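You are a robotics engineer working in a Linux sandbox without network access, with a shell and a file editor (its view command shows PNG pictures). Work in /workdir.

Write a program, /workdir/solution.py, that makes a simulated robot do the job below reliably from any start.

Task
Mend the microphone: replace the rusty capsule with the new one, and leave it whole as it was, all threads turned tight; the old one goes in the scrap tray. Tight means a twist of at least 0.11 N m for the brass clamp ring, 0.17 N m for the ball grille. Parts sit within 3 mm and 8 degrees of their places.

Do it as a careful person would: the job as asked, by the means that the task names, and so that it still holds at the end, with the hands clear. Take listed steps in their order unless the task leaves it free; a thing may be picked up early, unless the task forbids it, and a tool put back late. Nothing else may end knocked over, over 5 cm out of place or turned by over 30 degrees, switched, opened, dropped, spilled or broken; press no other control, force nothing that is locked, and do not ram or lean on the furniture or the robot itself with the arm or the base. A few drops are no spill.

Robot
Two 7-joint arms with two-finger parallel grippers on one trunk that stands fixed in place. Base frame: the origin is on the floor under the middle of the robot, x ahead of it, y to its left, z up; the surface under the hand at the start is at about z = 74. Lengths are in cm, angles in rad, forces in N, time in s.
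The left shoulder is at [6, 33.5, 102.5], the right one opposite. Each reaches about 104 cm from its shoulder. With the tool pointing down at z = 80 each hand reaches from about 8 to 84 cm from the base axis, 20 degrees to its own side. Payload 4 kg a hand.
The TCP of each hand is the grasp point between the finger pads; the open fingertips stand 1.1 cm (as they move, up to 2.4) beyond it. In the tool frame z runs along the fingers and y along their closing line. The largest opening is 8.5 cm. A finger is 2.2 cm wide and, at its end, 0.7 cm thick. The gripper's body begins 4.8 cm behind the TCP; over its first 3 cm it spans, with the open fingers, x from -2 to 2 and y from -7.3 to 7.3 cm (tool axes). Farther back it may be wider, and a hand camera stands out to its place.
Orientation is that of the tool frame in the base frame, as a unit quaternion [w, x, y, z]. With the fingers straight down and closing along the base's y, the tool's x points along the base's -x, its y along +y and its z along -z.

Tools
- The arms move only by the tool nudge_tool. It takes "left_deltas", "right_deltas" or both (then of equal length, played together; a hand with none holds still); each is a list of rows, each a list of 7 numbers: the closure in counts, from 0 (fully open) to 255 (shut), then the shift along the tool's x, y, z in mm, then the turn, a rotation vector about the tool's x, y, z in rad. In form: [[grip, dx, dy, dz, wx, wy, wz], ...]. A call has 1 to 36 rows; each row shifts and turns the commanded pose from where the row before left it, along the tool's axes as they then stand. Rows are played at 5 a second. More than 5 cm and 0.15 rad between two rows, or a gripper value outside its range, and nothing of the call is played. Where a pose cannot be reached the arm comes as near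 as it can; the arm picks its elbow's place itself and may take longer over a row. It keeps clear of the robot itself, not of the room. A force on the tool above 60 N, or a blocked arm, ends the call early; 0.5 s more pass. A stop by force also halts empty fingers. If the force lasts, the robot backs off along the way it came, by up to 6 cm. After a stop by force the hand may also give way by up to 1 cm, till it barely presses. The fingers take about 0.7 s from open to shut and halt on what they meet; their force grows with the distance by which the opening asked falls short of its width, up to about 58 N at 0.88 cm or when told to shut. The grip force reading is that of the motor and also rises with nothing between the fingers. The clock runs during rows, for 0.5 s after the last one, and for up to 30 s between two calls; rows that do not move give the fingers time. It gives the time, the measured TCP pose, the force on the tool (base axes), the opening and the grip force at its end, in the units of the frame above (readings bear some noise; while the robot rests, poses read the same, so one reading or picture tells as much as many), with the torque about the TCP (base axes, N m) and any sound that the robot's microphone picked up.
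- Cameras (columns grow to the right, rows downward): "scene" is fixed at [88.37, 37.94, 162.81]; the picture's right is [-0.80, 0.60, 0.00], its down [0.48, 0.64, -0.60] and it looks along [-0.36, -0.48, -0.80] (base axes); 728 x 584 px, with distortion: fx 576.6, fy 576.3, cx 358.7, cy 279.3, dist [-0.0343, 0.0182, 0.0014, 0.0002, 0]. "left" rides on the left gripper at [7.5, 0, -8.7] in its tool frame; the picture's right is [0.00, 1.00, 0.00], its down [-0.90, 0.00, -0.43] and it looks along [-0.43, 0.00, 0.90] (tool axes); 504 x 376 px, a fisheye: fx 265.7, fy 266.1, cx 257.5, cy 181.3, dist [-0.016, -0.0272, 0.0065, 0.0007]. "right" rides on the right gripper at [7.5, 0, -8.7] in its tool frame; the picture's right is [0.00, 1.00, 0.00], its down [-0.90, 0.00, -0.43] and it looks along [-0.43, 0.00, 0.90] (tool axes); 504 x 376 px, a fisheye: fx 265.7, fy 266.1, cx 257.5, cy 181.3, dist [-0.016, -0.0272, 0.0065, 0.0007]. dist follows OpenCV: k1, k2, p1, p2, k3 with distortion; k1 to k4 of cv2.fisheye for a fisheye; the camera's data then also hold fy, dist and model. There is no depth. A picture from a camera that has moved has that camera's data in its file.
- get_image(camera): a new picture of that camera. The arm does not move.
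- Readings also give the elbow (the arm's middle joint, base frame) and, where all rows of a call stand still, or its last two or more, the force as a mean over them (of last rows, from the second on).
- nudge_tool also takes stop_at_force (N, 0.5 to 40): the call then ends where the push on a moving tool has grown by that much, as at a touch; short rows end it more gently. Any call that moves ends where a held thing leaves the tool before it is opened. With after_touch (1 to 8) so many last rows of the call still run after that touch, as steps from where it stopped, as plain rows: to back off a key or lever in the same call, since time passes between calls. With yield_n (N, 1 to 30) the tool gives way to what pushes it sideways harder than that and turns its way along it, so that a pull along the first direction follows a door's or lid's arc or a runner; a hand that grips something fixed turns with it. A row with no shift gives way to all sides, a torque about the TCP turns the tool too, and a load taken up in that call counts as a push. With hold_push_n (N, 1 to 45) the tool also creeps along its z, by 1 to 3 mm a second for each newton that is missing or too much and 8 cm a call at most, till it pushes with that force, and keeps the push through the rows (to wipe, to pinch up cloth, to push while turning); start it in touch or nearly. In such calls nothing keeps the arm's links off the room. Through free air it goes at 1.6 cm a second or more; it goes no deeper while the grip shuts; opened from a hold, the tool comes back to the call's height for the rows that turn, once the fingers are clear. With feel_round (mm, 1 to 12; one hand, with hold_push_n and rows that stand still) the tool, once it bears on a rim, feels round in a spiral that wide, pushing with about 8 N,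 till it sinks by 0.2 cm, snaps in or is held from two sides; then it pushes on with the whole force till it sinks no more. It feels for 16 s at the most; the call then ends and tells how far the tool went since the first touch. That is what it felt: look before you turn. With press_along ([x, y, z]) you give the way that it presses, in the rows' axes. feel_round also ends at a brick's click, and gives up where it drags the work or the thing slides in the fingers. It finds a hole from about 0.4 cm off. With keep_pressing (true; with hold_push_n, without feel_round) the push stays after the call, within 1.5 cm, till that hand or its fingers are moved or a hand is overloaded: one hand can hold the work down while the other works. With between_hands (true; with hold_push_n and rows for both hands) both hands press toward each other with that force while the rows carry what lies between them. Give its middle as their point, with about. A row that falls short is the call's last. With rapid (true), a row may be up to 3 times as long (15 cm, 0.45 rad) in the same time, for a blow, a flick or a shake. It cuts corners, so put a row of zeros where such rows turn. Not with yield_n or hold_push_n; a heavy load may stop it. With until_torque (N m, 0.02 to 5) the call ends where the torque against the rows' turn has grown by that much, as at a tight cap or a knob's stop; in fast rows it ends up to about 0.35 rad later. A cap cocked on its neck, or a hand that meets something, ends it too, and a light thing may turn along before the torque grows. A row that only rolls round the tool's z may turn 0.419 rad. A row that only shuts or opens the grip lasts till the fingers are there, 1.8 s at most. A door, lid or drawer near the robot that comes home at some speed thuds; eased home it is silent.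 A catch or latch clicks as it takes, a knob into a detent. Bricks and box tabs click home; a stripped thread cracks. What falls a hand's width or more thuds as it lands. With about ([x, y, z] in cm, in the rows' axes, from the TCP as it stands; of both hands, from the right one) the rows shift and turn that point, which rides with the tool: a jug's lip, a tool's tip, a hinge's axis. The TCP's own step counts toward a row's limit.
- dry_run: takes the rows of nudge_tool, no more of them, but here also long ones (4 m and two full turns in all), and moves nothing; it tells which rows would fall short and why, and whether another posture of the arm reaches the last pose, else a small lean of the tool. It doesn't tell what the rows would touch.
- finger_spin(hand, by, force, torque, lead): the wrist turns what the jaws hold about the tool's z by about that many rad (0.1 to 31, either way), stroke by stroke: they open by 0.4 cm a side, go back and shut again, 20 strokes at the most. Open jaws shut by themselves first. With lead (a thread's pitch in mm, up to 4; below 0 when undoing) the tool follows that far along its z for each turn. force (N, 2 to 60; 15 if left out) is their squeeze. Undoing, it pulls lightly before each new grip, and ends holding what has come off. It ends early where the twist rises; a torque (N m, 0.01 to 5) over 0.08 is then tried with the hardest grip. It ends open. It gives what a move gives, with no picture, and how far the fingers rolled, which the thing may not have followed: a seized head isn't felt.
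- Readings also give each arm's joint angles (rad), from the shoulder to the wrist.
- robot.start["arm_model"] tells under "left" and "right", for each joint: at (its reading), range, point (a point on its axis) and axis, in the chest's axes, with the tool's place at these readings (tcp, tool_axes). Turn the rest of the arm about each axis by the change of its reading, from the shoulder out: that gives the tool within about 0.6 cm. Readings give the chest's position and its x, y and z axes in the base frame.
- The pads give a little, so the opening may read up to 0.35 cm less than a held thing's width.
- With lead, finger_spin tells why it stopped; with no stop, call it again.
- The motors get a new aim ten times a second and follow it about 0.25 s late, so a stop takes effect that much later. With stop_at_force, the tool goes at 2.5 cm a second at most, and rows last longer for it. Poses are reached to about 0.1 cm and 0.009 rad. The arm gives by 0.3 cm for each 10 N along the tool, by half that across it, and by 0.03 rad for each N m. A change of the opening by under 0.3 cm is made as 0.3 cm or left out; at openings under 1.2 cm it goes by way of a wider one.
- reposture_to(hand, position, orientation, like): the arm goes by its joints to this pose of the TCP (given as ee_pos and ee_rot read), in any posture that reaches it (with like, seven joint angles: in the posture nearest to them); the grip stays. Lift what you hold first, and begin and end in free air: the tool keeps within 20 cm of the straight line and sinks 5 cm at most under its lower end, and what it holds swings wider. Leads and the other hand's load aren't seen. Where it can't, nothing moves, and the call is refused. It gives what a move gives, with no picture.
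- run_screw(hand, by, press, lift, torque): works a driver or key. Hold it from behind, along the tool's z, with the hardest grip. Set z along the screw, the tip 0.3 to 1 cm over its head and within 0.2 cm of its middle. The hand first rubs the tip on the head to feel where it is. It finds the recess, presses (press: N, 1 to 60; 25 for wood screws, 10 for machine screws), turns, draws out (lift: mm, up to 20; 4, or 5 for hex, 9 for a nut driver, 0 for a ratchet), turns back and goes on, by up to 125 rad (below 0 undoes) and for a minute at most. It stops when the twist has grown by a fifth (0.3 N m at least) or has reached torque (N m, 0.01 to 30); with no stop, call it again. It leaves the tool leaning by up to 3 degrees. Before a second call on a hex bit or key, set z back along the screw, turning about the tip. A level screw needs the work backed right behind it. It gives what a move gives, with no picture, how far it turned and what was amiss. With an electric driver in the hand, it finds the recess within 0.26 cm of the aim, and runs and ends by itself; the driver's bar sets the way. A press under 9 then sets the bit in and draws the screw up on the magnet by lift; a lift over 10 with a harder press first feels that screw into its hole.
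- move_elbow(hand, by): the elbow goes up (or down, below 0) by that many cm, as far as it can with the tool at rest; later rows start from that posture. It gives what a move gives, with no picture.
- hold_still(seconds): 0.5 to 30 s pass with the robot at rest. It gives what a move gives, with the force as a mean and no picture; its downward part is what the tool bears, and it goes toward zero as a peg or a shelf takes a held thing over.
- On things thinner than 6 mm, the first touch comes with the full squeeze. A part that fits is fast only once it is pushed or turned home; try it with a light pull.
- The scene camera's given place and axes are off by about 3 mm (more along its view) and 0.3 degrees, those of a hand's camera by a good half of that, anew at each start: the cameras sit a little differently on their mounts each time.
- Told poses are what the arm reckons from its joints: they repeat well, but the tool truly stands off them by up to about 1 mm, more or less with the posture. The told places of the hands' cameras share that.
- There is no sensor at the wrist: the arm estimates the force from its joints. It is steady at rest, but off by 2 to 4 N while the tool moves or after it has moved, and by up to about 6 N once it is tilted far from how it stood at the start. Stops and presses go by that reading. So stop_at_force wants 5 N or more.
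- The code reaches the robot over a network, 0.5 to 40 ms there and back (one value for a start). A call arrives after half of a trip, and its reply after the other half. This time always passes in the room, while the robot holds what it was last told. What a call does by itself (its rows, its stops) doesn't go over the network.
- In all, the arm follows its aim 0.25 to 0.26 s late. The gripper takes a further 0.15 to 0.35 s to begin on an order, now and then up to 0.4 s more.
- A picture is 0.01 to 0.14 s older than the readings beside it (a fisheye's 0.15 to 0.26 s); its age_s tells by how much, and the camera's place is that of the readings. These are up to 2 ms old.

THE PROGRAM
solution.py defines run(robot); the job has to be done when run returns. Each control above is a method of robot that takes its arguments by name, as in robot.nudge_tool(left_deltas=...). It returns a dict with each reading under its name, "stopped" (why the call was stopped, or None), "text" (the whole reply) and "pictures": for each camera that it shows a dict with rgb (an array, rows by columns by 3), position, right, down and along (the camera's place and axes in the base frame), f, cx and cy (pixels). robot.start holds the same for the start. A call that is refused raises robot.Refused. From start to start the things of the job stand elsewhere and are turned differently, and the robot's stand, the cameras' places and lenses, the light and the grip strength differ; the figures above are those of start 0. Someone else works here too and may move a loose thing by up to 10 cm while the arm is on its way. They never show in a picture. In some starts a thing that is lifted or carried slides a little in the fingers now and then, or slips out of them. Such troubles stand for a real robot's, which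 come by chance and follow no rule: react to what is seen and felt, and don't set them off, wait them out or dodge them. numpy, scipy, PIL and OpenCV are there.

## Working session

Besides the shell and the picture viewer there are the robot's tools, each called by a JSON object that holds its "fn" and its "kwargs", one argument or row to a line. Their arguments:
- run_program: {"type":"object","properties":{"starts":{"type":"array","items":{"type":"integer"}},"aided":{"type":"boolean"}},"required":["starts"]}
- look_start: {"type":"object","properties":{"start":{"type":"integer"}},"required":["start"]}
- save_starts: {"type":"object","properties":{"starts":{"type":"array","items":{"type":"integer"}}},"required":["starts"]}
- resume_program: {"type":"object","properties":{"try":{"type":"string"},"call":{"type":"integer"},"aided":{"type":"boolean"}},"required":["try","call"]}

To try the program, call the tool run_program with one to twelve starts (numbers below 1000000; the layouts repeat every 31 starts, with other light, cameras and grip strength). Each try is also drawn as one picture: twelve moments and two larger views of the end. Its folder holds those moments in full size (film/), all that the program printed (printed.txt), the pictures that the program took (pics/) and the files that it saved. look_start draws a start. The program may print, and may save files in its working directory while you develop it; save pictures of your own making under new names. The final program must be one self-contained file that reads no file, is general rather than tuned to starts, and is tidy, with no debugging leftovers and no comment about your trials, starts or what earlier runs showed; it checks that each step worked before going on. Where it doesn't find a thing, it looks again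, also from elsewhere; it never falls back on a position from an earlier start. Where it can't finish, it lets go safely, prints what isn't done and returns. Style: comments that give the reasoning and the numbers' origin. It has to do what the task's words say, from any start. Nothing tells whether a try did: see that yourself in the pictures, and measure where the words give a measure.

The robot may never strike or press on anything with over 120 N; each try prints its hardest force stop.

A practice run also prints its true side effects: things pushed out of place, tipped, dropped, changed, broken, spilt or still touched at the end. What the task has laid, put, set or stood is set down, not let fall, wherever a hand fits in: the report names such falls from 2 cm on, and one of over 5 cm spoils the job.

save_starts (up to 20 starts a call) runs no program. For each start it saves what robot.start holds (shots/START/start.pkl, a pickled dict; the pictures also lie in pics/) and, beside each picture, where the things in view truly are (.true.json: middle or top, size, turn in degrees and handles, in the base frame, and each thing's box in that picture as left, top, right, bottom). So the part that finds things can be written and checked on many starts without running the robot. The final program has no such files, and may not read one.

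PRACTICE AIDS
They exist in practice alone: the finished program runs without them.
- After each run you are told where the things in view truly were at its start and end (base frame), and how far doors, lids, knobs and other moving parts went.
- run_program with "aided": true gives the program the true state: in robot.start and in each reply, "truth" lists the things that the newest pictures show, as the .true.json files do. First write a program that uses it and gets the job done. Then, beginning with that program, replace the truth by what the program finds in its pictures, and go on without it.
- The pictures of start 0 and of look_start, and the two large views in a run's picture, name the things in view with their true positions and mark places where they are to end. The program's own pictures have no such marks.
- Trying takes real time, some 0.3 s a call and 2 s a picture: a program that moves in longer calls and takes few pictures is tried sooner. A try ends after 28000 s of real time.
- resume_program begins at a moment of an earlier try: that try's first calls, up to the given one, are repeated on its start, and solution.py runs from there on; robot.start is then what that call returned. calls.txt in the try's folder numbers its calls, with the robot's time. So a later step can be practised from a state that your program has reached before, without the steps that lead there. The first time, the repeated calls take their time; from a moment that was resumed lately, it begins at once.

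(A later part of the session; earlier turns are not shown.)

View /workdir/v/a.png

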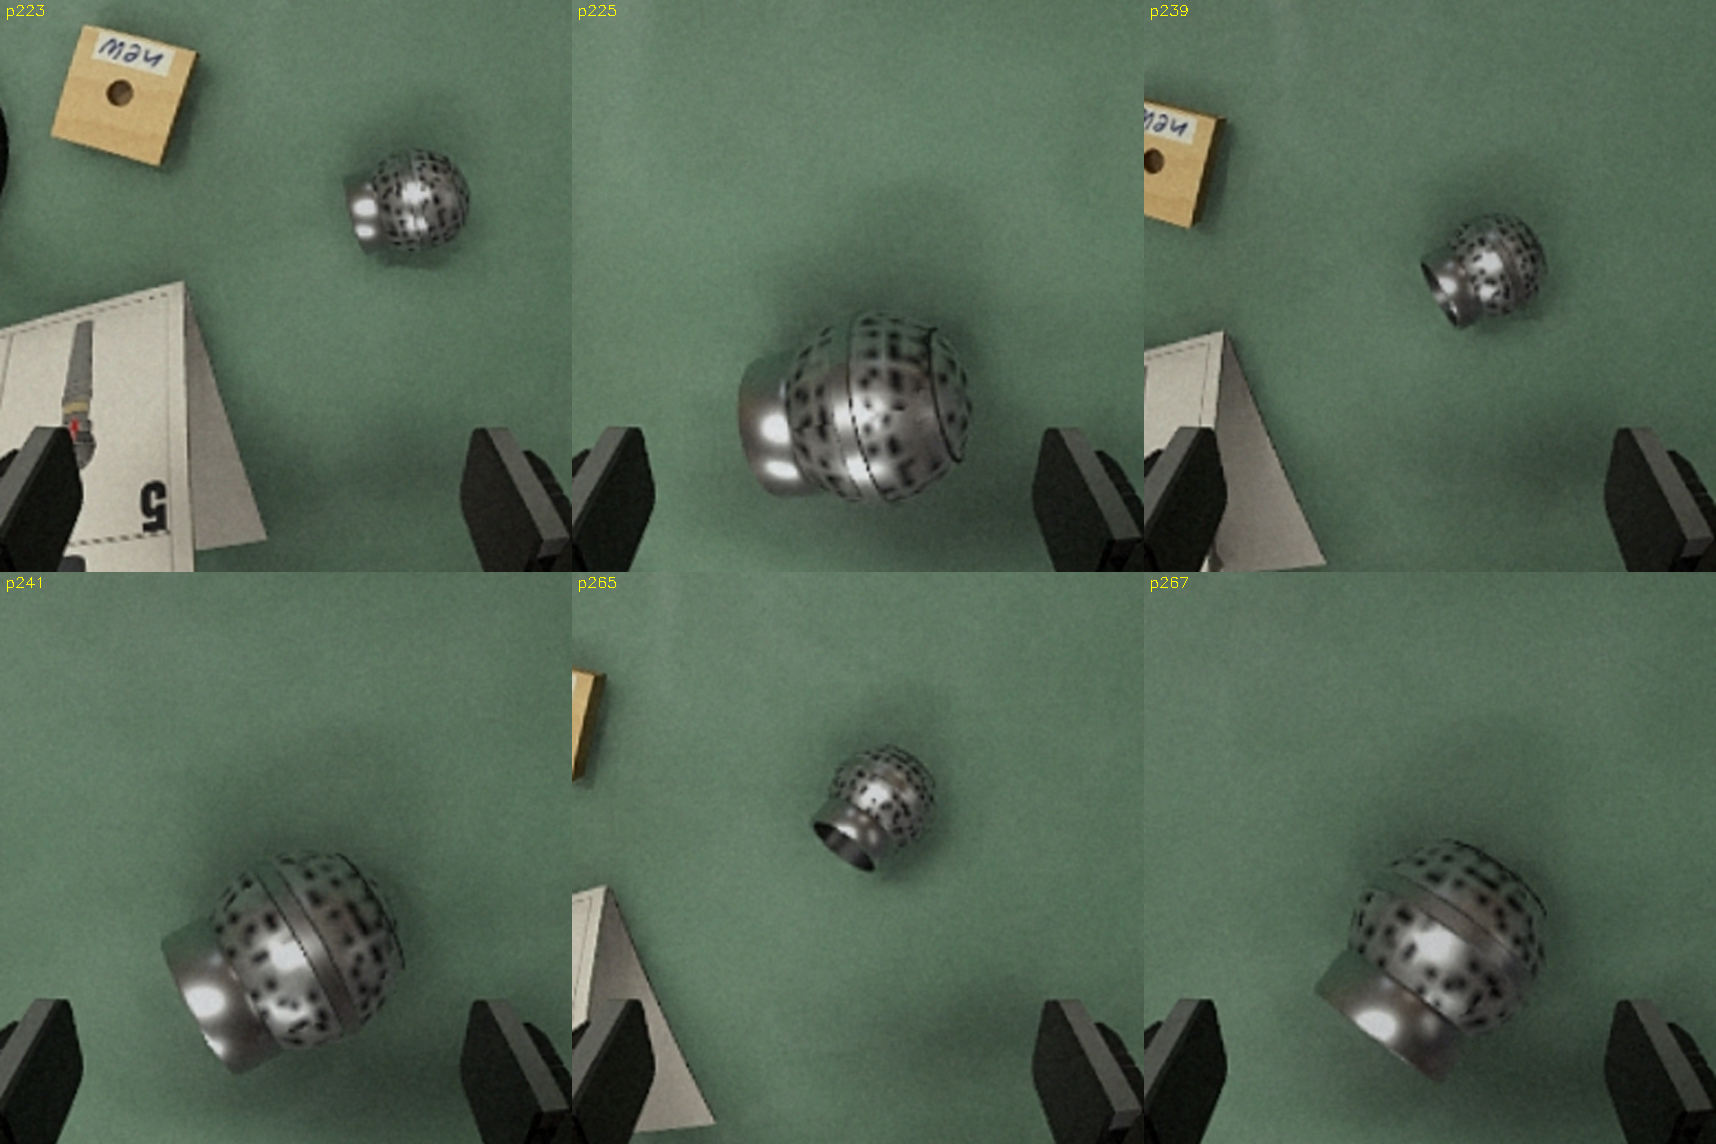

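```bash
cd /workdir; ls; ls src dev keep; cat mk.sh; wc -l src/*
```

```text
__pycache__
dev
keep
mk.sh
pics
runs
shots
solution.py
src
src_v0
src_v1
src_v2
src_v3
start0
v
dev:
bias.py
cam.py
circ.py
drops.py
e1.py
e2.py
e3.py
e4.py
e5.py
ev.py
fake.py
fflip.py
flip.py
gaps.py
ins.py
lg.sh
lib.py
log.py
low.py
mont.py
ov.py
pull.py
pulltest.py
r43.py
sag.py
shots.py
slack.py
slant.py
slides.py
state.py
stick.py
stop.py
t1.py
t2.py
truth.py
turns.py
wind.py

keep:
sol_030.py

src:
a_head.py
b_view.py
c_arm.py
d_job.py
#!/bin/bash
# mk.sh [extra dev files]: builds solution.py from src/
cat src/[a-z]_*.py "$@" > solution.py; python3 -m py_compile solution.py
   80 src/a_head.py
  195 src/b_view.py
  157 src/c_arm.py
  580 src/d_job.py
 1012 total
```

```bash
cd /workdir; cat src/a_head.py src/b_view.py
```

```text
"""Replace the capsule of a vocal microphone that stands in a service stand.

The handle sits loose in its stand, so the left hand holds it from the side while the right hand
works from above: grille, pop filter and clamp ring come off and are parked on the table, the rusty
capsule goes to the scrap tray, the new one is pushed home, and the parts go back in reverse order.
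Lengths are in cm and in the base frame, angles in rad, forces in N, twists in N m.
"""
import time
from collections import namedtuple

import cv2
import numpy as np
from scipy.spatial.transform import Rotation

TABLE = 74.0
UP = np.array([0.0, 0.0, 1.0])


def rot(vector):
    return Rotation.from_rotvec(vector).as_matrix()


def rotvec(matrix):
    return Rotation.from_matrix(matrix).as_rotvec()


def at(xy, z):
    return np.array([xy[0], xy[1], z], float)


def length(v):
    return float(np.linalg.norm(v))


def unit(v):
    return v / length(v)


# A shape is a list of point sets: first its body, of which the silhouette shows, then sharp circles
# on its top. Heights count from its foot. All sizes were measured in the hand cameras' pictures.
def round_shape(outline, circles=()):
    a = np.linspace(0, 2 * np.pi, 48, endpoint=False)
    return [np.vstack([np.c_[r * np.cos(a), r * np.sin(a), 0 * a + h] for r, h in rings])
            for rings in [outline] + [[circle] for circle in circles]]


def box_shape(x, y, z):
    return [np.array([[i * x, j * y, k * z] for i in (-0.5, 0.5) for j in (-0.5, 0.5) for k in (0, 1)])]


# A thing is found by its colour, the width of its patch in a plan of the table, and the least score
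# that tells it from look-alikes. A part also has its seat (the height of its foot on the microphone)
# and its hold, the height of the TCP over its foot. The fingertips reach 2.4 cm beyond the TCP, so
# these holds keep them 0.2 cm over the ring's foot and the capsule's flange, and 0.7 cm over the foot
# of the filter, which sits on a ring of its own width.
class Thing:
    def __init__(self, name, shape, colour, width, least, seat=None, hold=None):
        self.name, self.shape, self.colour, self.width, self.least = name, shape, colour, width, least
        self.seat, self.hold, self.height = seat, hold, shape[0][:, 2].max()


BALL = [(2.5 * np.cos(a), 3.25 + 2.5 * np.sin(a)) for a in np.radians([-45, -25, 25, 45, 65, 85])]
GRILLE = Thing("ball grille", round_shape([(2.03, 0), (2.05, 1.3), (2.56, 3.0), (2.56, 3.5)] + BALL, [(1.75, 5.27)]),
               "steel", 5.15, 0.24, seat=86.8, hold=3.3)
FILTER = Thing("pop filter", round_shape([(1.6, 0), (1.6, 2.3), (1.4, 2.7)]), "black", 3.17, 0.5, seat=89.0, hold=3.1)
RING = Thing("clamp ring", round_shape([(1.55, 0), (1.55, 1.35)], [(1.03, 1.35)]), "brass", 3.17, 0.5, seat=87.6, hold=2.6)
UPTURNED = round_shape([(1.55, 0), (1.55, 1.35)], [(1.26, 1.35)])  # the ring with its lip below shows a thinner rim
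CAPSULE = round_shape([(0.58, 0), (1.17, 0.9), (1.17, 1.2), (0.98, 3.5), (0.9, 3.6)], [(0.91, 3.6)])
OLD = Thing("rusty capsule", CAPSULE, "rust", 1.96, 0.33, seat=87.5, hold=3.85)
NEW = Thing("new capsule", CAPSULE, "gold", 1.96, 0.33, seat=87.5, hold=3.85)
# The bare top of the handle: two threaded steps and the capsule's socket.
NECK = Thing("neck", round_shape([(1.88, 0), (1.88, 0.6), (1.77, 1.35), (1.28, 2.2)], [(0.7, 2.2), (1.28, 2.2), (1.77, 1.35)]),
             "steel", 3.76, 0.33, seat=86.2)
STAND = Thing("stand", round_shape([(5.96, 0), (5.96, 1.4), (5.76, 1.6)]), "black", 10.0, 0.4)  # its foot plate
BLOCK = Thing("wooden block", box_shape(6.0, 6.0, 1.8), "wood", 6.0, 0.4)
TRAY = Thing("scrap tray", box_shape(12.7, 8.7, 2.5), "red", 10.0, 0.6)
IN_BLOCK = TABLE + 0.9  # the foot of the new capsule as it waits in the block
TRAY_FLOOR = TABLE + 0.4


# ---------------------------------------------------------------------------------------- seeing

CELL = 0.25  # side of a cell in the plans of the table
PLAN = np.stack(np.meshgrid(np.arange(30, 100, CELL), np.arange(-65, 55, CELL), indexing="ij"), -1)

# Where a shape was found, how it is turned, and what share of its lines lie on edges in the picture.
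Fit = namedtuple("Fit", "place turn quality")


def disc(radius):
    n = int(radius / CELL)
    return (np.hypot(*np.mgrid[-n:n + 1, -n:n + 1]) <= radius / CELL).astype(np.float32)


def share(mask, outer, inner=0.0):
    """For each cell of a plan, the share of the disc or annulus round it that the mask covers."""
    whole, hole = disc(outer), disc(inner) * (inner > 0)
    total = [cv2.filter2D(mask.astype(np.float32), -1, k, borderType=cv2.BORDER_CONSTANT)
             for k in (whole, hole)]
    return (total[0] - total[1]) / (whole.sum() - hole.sum())


def sample(image, pixels):
    pixels = pixels.astype(np.float32)
    return cv2.remap(np.asarray(image, np.float32), pixels[..., 0], pixels[..., 1], cv2.INTER_LINEAR)


class View:
    """A picture with its camera. Things are told from the green table top by their colour."""

    def __init__(self, picture, eye=None):
        self.picture = picture
        self.eye = np.array(picture["position"] if eye is None else eye, float)
        self.axes = np.array([picture["right"], picture["down"], picture["along"]], float)
        rgb = cv2.GaussianBlur(picture["rgb"].astype(np.float32), (0, 0), 0.7)
        # After a square root, the grain is about as strong in dark as in light places.
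        down, right = np.gradient(np.sqrt(rgb), axis=(0, 1))
        self.slopes = np.dstack([np.sum(a * b, 2) for a, b in ((right, right), (right, down), (down, down))])
        # Ratios of the channels hold in shadow; the offset keeps the grain of black things small.
        log = np.log(rgb + 12)
        colour = np.dstack([log[..., 0] - log[..., 1], log[..., 1] - log[..., 2], log.mean(2)])
        seen = self.plan(colour)[::4, ::4].reshape(-1, 3)
        green = seen[(seen[:, 0] < -0.12) & (seen[:, 1] > -0.05)]
        # Each picture has its own cast and exposure, so all colours count from the table's.
        table = np.median(green, 0) if len(green) > 50 else np.array([-0.3, 0.15, 4.9])
        redder, yellower, lighter = np.moveaxis(colour - table, 2, 0)
        self.table = (np.abs(redder) < 0.16) & (np.abs(yellower) < 0.14) & (lighter > -0.85)
        self.colours = {name: mask & ~self.table for name, mask in dict(
            black=(lighter < -0.45) & (redder < 0.55) & (yellower < 0.15),
            red=(redder > 0.7) & (yellower < 0.25),
            wood=(redder > 0.15) & (redder < 0.9) & (yellower > -0.03) & (lighter > -0.5),
            brass=yellower > 0.15,
            gold=(yellower > 0.27) & (lighter > -0.25),
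            rust=(redder > 0.4) & (yellower > 0.1),
            steel=(redder < 0.55) & (yellower < 0.05) & (lighter > -0.45)).items()}
        # Bare metal mirrors the table and has dark holes; closing the mask fills those in.
        self.colours["steel"] = cv2.morphologyEx(self.colours["steel"].astype(np.uint8), cv2.MORPH_CLOSE,
                                                 disc(1.25).astype(np.uint8))

    def project(self, points):
        x, y, z = np.moveaxis((points - self.eye) @ self.axes.T, -1, 0)
        k = self.picture["dist"]
        if self.picture["model"] == "fisheye":
            r = np.hypot(x, y) + 1e-9
            t = np.arctan2(r, z)
            s = t * np.polyval([k[3], k[2], k[1], k[0], 1], t * t) / r
            u, v, valid = x * s, y * s, t < 1.05  # beyond this angle the lens shows black
        else:
            valid = z > 1
            x, y = x / np.maximum(z, 1), y / np.maximum(z, 1)
            q = x * x + y * y
            s = np.polyval([k[4], k[1], k[0], 1], q)
            u = x * s + 2 * k[2] * x * y + k[3] * (q + 2 * x * x)
            v = y * s + k[2] * (q + 2 * y * y) + 2 * k[3] * x * y
        pixels = np.stack([self.picture["f"] * u + self.picture["cx"],
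                           self.picture["fy"] * v + self.picture["cy"]], -1)
        return np.where(valid[..., None], pixels, -1e4)

    def plan(self, image, z=TABLE):
        """The image as it would look from straight above, if all it shows lay at height z."""
        return sample(image, self.project(np.dstack([PLAN, np.full(PLAN.shape[:2], z)])))

    def contour(self, points, count):
        """Evenly spaced points on the silhouette of a convex body, with pixels and outward normals."""
        rays = points - self.eye
        along = unit(rays.mean(0))
        across = unit(np.cross(self.axes[1], along))
        flat = np.c_[rays @ across, rays @ np.cross(along, across)] / (rays @ along)[:, None]
        hull = cv2.convexHull((1000 * flat).astype(np.float32), returnPoints=False).ravel()
        hull = np.r_[hull, hull[0]]
        way = np.r_[0, np.cumsum(np.linalg.norm(np.diff(flat[hull], axis=0), axis=1))]
        stops = (np.arange(count) + 0.5) / count * way[-1]
        rim, ahead, behind = (np.stack([np.interp((stops + d * way[-1]) % way[-1], way, c)
                                        for c in points[hull].T], -1) for d in (0, 0.004, -0.004))
        pixels = self.project(rim)
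        normals = (self.project(ahead) - self.project(behind))[:, ::-1] * [1, -1]
        normals /= np.linalg.norm(normals, axis=1, keepdims=True) + 1e-9
        return rim, pixels, normals * np.sign(np.sum(normals * (pixels - pixels.mean(0))))

    def lines(self, shape, place, turn):
        """Points along all lines of a shape, with pixels, normals and whether they are on its silhouette."""
        lines = [self.contour(points @ turn.T + place, 36 if i else 72) for i, points in enumerate(shape)]
        rim, pixels, normals = (np.vstack(values) for values in zip(*lines))
        return rim, pixels, normals, np.arange(len(rim)) < 72

    def edge(self, pixels, normals, outer):
        """How steep the picture is along the normals, and how well (0 to 1) that fits a thing's edge.

        The grain makes slopes of up to 0.2, a clear edge 0.7 or more. A slope across the normal is
        a sign of texture, and a silhouette counts in full only where the table begins.
        """
        xx, xy, yy = np.moveaxis(sample(self.slopes, pixels), -1, 0)
        x, y = normals[:, :1], normals[:, 1:]
        square = np.clip(x * x * xx + 2 * x * y * xy + y * y * yy, 0, xx + yy)
        along, across = np.sqrt(square), np.sqrt(xx + yy - square)
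        begins = sample(self.table, pixels + 2.5 * normals[:, None]) - sample(self.table, pixels - 2.5 * normals[:, None])
        return along, np.clip((along - across - 0.15) / 0.5, 0, 1) * np.where(outer[:, None] & (begins < 0.4), 0.4, 1)

    def fit(self, shape, place, turn=np.eye(3), reach=0.8, spin=False, lift=False):
        """Slide a shape sideways till its lines lie on edges; if asked, also spin it about the vertical or lift it."""
        place = np.array(place, float)
        scale = self.picture["f"] / length(place + turn @ shape[0].mean(0) - self.eye)  # pixels a cm
        rim, pixels, normals, outer = self.lines(shape, place, turn)
        if pixels.min() < -1e3:
            return Fit(place, turn, 0.0)
        # First the best of all shifts within reach, so that a texture or a neighbour can't mislead.
        grid = np.linspace(-reach, reach, 2 * int(np.clip(reach * scale / 1.2, 2, 20)) + 1)
        shifts = np.stack(np.meshgrid(grid, grid), -1).reshape(-1, 2)
        motion = np.stack([self.project(rim + move) - pixels for move in 0.1 * np.eye(3)[:2]], 1) / 0.1
        votes = self.edge(pixels[:, None] + shifts @ motion, normals, outer)[1].sum(0)
        place += at(shifts[votes.argmax()], 0)
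        # Then least squares on the edges nearby, with ever less weight for stray ones.
        steps = np.arange(-5, 5.1, 0.5)
        for width in [4.0, 3.0, 3.0] * (spin or lift) + [2.0, 1.4, 1.0, 1.0]:
            rim, pixels, normals, outer = self.lines(shape, place, turn)
            slope, weights = self.edge(pixels[:, None] + steps[:, None] * normals[:, None], normals, outer)
            before, slope, after = slope[:, :-2], slope[:, 1:-1], slope[:, 2:]
            weights = weights[:, 1:-1] * ((slope > before) & (slope >= after))
            offsets = steps[1:-1] + 0.25 * np.clip((after - before) / (2 * slope - before - after + 1e-9), -1, 1)
            near = weights / (1 + (offsets / width) ** 2) ** 2
            offset, weight = offsets[np.arange(len(rim)), near.argmax(1)], near.max(1)
            moves = [[1, 0, 0], [0, 1, 0], UP * lift, np.cross(UP, rim - place) * spin]
            rates = np.stack([np.sum((self.project(rim + 0.01 * np.array(move)) - pixels) * normals, 1) / 0.01
                              for move in moves], 1)
            normal = rates.T @ (weight[:, None] * rates) + 0.01 * scale ** 2 * np.eye(4)
            step = np.linalg.solve(normal, rates.T @ (weight * offset))
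            place, turn = place + step[:3], rot(step[3] * UP) @ turn
        return Fit(place, turn, float((weights * (np.abs(offsets) < 1.3)).max(1).mean()))

    def covers(self, mask, points, sizes=(0.2, 0.45, 0.6, 0.7, 0.8, 0.9)):
        """The share that the mask covers of copies of a body's silhouette in these relative sizes."""
        _, pixels, _ = self.contour(points, 24)
        return float(sample(mask, pixels.mean(0) + np.multiply.outer(sizes, pixels - pixels.mean(0))).mean())

    def coloured(self, thing, place, turn=np.eye(3)):
        """The share of a thing's silhouette at that place that has its colour."""
        return self.covers(self.colours[thing.colour], thing.shape[0] @ turn.T + place)

    def spots(self, colour, radius, z, count=4):
        """The likeliest middles of patches of that colour and size, with table round them."""
        score = share(self.plan(self.colours[colour], z), radius)
        score *= share(self.plan(self.table, z), 1.5 * radius + 1.7, 1.5 * radius + 0.7)
        found = []
        while len(found) < count and score.max() > 0.12:
            found.append(PLAN[np.unravel_index(score.argmax(), score.shape)])
            score[np.linalg.norm(PLAN - found[-1], axis=2) < 2 * radius + 1] = 0
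        return found

    def find_tray(self):
        """The rectangle round a red patch of the tray's size; its walls add up to 2 cm, and the fingers may hide a part."""
        red = (self.plan(self.colours["red"], TABLE + TRAY.height / 2) > 0.5).astype(np.uint8)
        for patch in cv2.findContours(red.T.copy(), cv2.RETR_EXTERNAL, cv2.CHAIN_APPROX_SIMPLE)[0]:
            middle, sides, degrees = cv2.minAreaRect(patch)
            filled = cv2.contourArea(patch) / max(1, np.prod(sides))
            if np.abs(CELL * np.sort(sides) - (9.7, 13.7)).max() < 1.8 and filled > TRAY.least:
                yaw = np.radians(degrees + 90 * (sides[0] < sides[1]))
                return Fit(at(PLAN[0, 0] + CELL * np.array(middle), TABLE), rot(yaw * UP), filled)
        return None

    def find(self, thing):
        """The best fit of a thing that stands on the table, or None."""
        if thing is TRAY:
            return self.find_tray()
        shape, radius = thing.shape, thing.width / 2
        best, best_score = None, thing.least
        for xy in self.spots(thing.colour, radius, TABLE + thing.height / 2):
            for yaw in np.arange(0, np.pi / 2, np.pi / 12) if thing is BLOCK else [0]:
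                fit = self.fit(shape, at(xy, TABLE), rot(yaw * UP), 1 + radius / 4, spin=thing is BLOCK)
                alone = self.covers(self.table, shape[0] @ fit.turn.T + fit.place, (1.2, 1.35))
                score = fit.quality * min(1, 2 * self.coloured(thing, fit.place, fit.turn)) * min(1, 1.4 * alone)
                if score > best_score:
                    best, best_score = fit._replace(quality=score), score
        return best
```

```bash
cd /workdir; cat src/c_arm.py
```

```text
# ---------------------------------------------------------------------------------------- moving

DOWN = np.diag([-1.0, 1.0, -1.0])  # the tool's axes with the fingers down, at yaw 0
HAND = 31.0  # from the wrist to the TCP, by the arm's model
REACH = 72.8  # from the shoulder to the wrist; stretched straight it is 73.5
ROLL_END = 2.85  # the wrist rolls 3.05 rad either way
OPEN = 8.5
LIGHT, FIRM, HARD = 18, 30, 200  # grips, in N; the last is more than any gripper has

# The tool is turned by yaw about the vertical and then tipped over by the rotation vector lean; jaws
# is the opening asked for. What a target leaves out stays as it was, but a new place gets its own lean.
Pose = namedtuple("Pose", "place yaw lean jaws", defaults=[None] * 4)


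class Trouble(Exception):
    """A step didn't work out."""


def axes_of(pose):
    return rot(pose.lean) @ rot(pose.yaw * UP) @ DOWN


class Link:
    """The robot with its latest readings, and what it has heard."""

    def __init__(self, robot):
        self.robot, self.now, self.sounds = robot, robot.start, ""
        self.strength = 58.0  # of the grippers; the first hard grip tells the true figure
        self.arms = Arm(self, "left"), Arm(self, "right")

    def call(self, control, **arguments):
        try:
            self.now = getattr(self.robot, control)(**arguments)
        except self.robot.Refused as reason:
            raise Trouble(f"a move was refused: {reason}") from None
        self.sounds += "".join(line for line in self.now["text"].split("\n") if line.startswith("heard"))

    def picture(self, camera):
        time.sleep(0.3)  # a picture is up to 0.26 s old, and has to show the arm at rest
        reply = self.robot.get_image(camera=camera)
        self.now = {**self.now, **reply}
        return reply["pictures"][camera]

    def play(self, paths, **options):
        """Run arms through their lists of poses; True if a touch, a twist or the like ended that early."""
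        for first in range(0, max(map(len, paths.values())), 36):
            batch = {arm: poses[first:first + 36] for arm, poses in paths.items()}
            self.call("nudge_tool", **{f"{arm.side}_deltas": arm.rows(poses) for arm, poses in batch.items()}, **options)
            if self.now["stopped"] or "feel_round" in options:
                # Now the rows of both arms count from where the tools stand.
                for arm in self.arms:
                    arm.aim = min(batch.get(arm) or [arm.aim], key=arm.miss)
                    arm.correct(1.0)
                return True
            for arm, poses in batch.items():
                arm.aim = poses[-1]
        return False


class Arm:
    """One arm. Rows count from the commanded pose, not the measured one, so that pose is kept here."""

    def __init__(self, link, side):
        self.link, self.side = link, side
        self.shoulder = np.array([6.0, 33.0 if side == "left" else -33.0, 102.5])
        self.aim = Pose(self.place, 0.0, np.zeros(3), OPEN)
        self.correct(1.0)

    def reading(self, name):
        return np.array(self.link.now[f"{self.side}_{name}"], float)

    place = property(lambda self: self.reading("ee_pos"))
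    axes = property(lambda self: Rotation.from_quat(np.roll(self.reading("ee_rot"), -1)).as_matrix())
    force = property(lambda self: self.reading("contact_force"))
    twist = property(lambda self: self.reading("torque")[2])
    opening = property(lambda self: float(self.reading("opening")))

    def miss(self, pose):
        return length(self.place - pose.place) + 10 * length(rotvec(self.axes.T @ axes_of(pose)))

    def correct(self, part):
        """Move what is taken for the commanded pose by that part of the way to the measured one."""
        aim = self.aim
        yaw = aim.yaw + rotvec(rot(aim.lean).T @ self.axes @ (rot(aim.yaw * UP) @ DOWN).T)[2]
        measured = self.place, yaw, rotvec(self.axes @ (rot(yaw * UP) @ DOWN).T)
        self.aim = Pose(*(a + part * (b - a) for a, b in zip(aim, measured)), aim.jaws)

    def yaw_at(self, roll):
        """The yaw at which the right wrist stands at this roll."""
        return self.aim.yaw + roll - self.reading("joint angles")[6]

    def lean_for(self, place):
        """The least lean toward the shoulder that brings a place within reach; the farther, the more to spare."""
        out = unit(at(place - self.shoulder, 0))
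        for angle in np.arange(0, 0.95, 0.004):
            lean = angle * np.cross(out, UP)
            if length(place + rot(lean) @ (HAND * UP) - self.shoulder) <= REACH - 5 * angle:
                break
        return lean

    def path(self, targets, step=4.0, roll=0.22):
        """The poses, row by row, on straight lines through the targets."""
        poses, start = [], self.aim
        for end in targets:
            if end.place is not None:
                place = np.array(end.place, float)
                end = end._replace(place=place, lean=self.lean_for(place) if end.lean is None else end.lean)
            end = Pose(*(a if b is None else b for a, b in zip(start, end)))
            way, tip, turn = length(end.place - start.place), length(end.lean - start.lean), abs(end.yaw - start.yaw)
            # A row may turn by 0.15 rad, or by more if it only rolls and shifts by less than 1 mm.
            count = min(max(way / step, (tip + turn) / min(roll, 0.14)), max(way / min(step, 0.09), turn / roll, tip / 0.005))
            count = max(1, int(np.ceil(count - 1e-6)))
            poses += [Pose(*(a + (b - a) * (i + 1) / count for a, b in zip(start[:3], end)), end.jaws)
                      for i in range(count)]
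            start = end
        return poses

    def rows(self, poses):
        return [[float(np.clip(255 * (1 - b.jaws / OPEN), 0, 255)),
                 *np.round(10 * axes_of(a).T @ (b.place - a.place), 6).tolist(),
                 *np.round(rotvec(axes_of(a).T @ axes_of(b)), 7).tolist()]
                for a, b in zip([self.aim] + poses, poses)]

    def play(self, *targets, step=4.0, roll=0.22, **options):
        """A move that may be in touch with something; True if it was stopped."""
        return self.link.play({self: self.path(targets, step, roll)}, **options)

    def go(self, *targets, step=4.0):
        """A move through free air, checked at its end."""
        if self.play(*targets, step=step):
            raise Trouble(f"the {self.side} arm {self.link.now['stopped']}")
        if self.miss(self.aim) > 1.0:
            self.correct(1.0)
            raise Trouble(f"the {self.side} arm fell short")
        self.correct(0.3)  # a little each time, since the readings scatter by half a mm

    def take_posture(self, pose, joints):
        """The start may have the shoulder flipped, with its first joint near the end of its range."""
        turn = np.roll(Rotation.from_matrix(axes_of(pose)).as_quat(), 1)
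        self.link.call("reposture_to", hand=self.side, position=list(pose.place), orientation=turn.tolist(), like=joints)
        self.aim = pose._replace(place=np.array(pose.place, float), jaws=self.aim.jaws)
        self.correct(1.0)

    def raised(self, by):
        return Pose(self.aim.place + by * UP, lean=self.aim.lean)

    def squeeze(self, width, force):
        """The grip begins 0.2 cm under a thing's width and has its whole strength 0.75 cm further on."""
        self.play(Pose(jaws=max(0, width - 0.2 - 0.75 * force / self.link.strength)))
        return self.holds(width)

    def holds(self, width):
        """Empty jaws read under 0.5 N and a rigid thing over 15; foam gives way, with about 5 N a cm."""
        force = self.reading("finger_force")
        return force > 0.75 and -(0.3 if force > 15 else 1.3) < self.opening - width < 0.3
```

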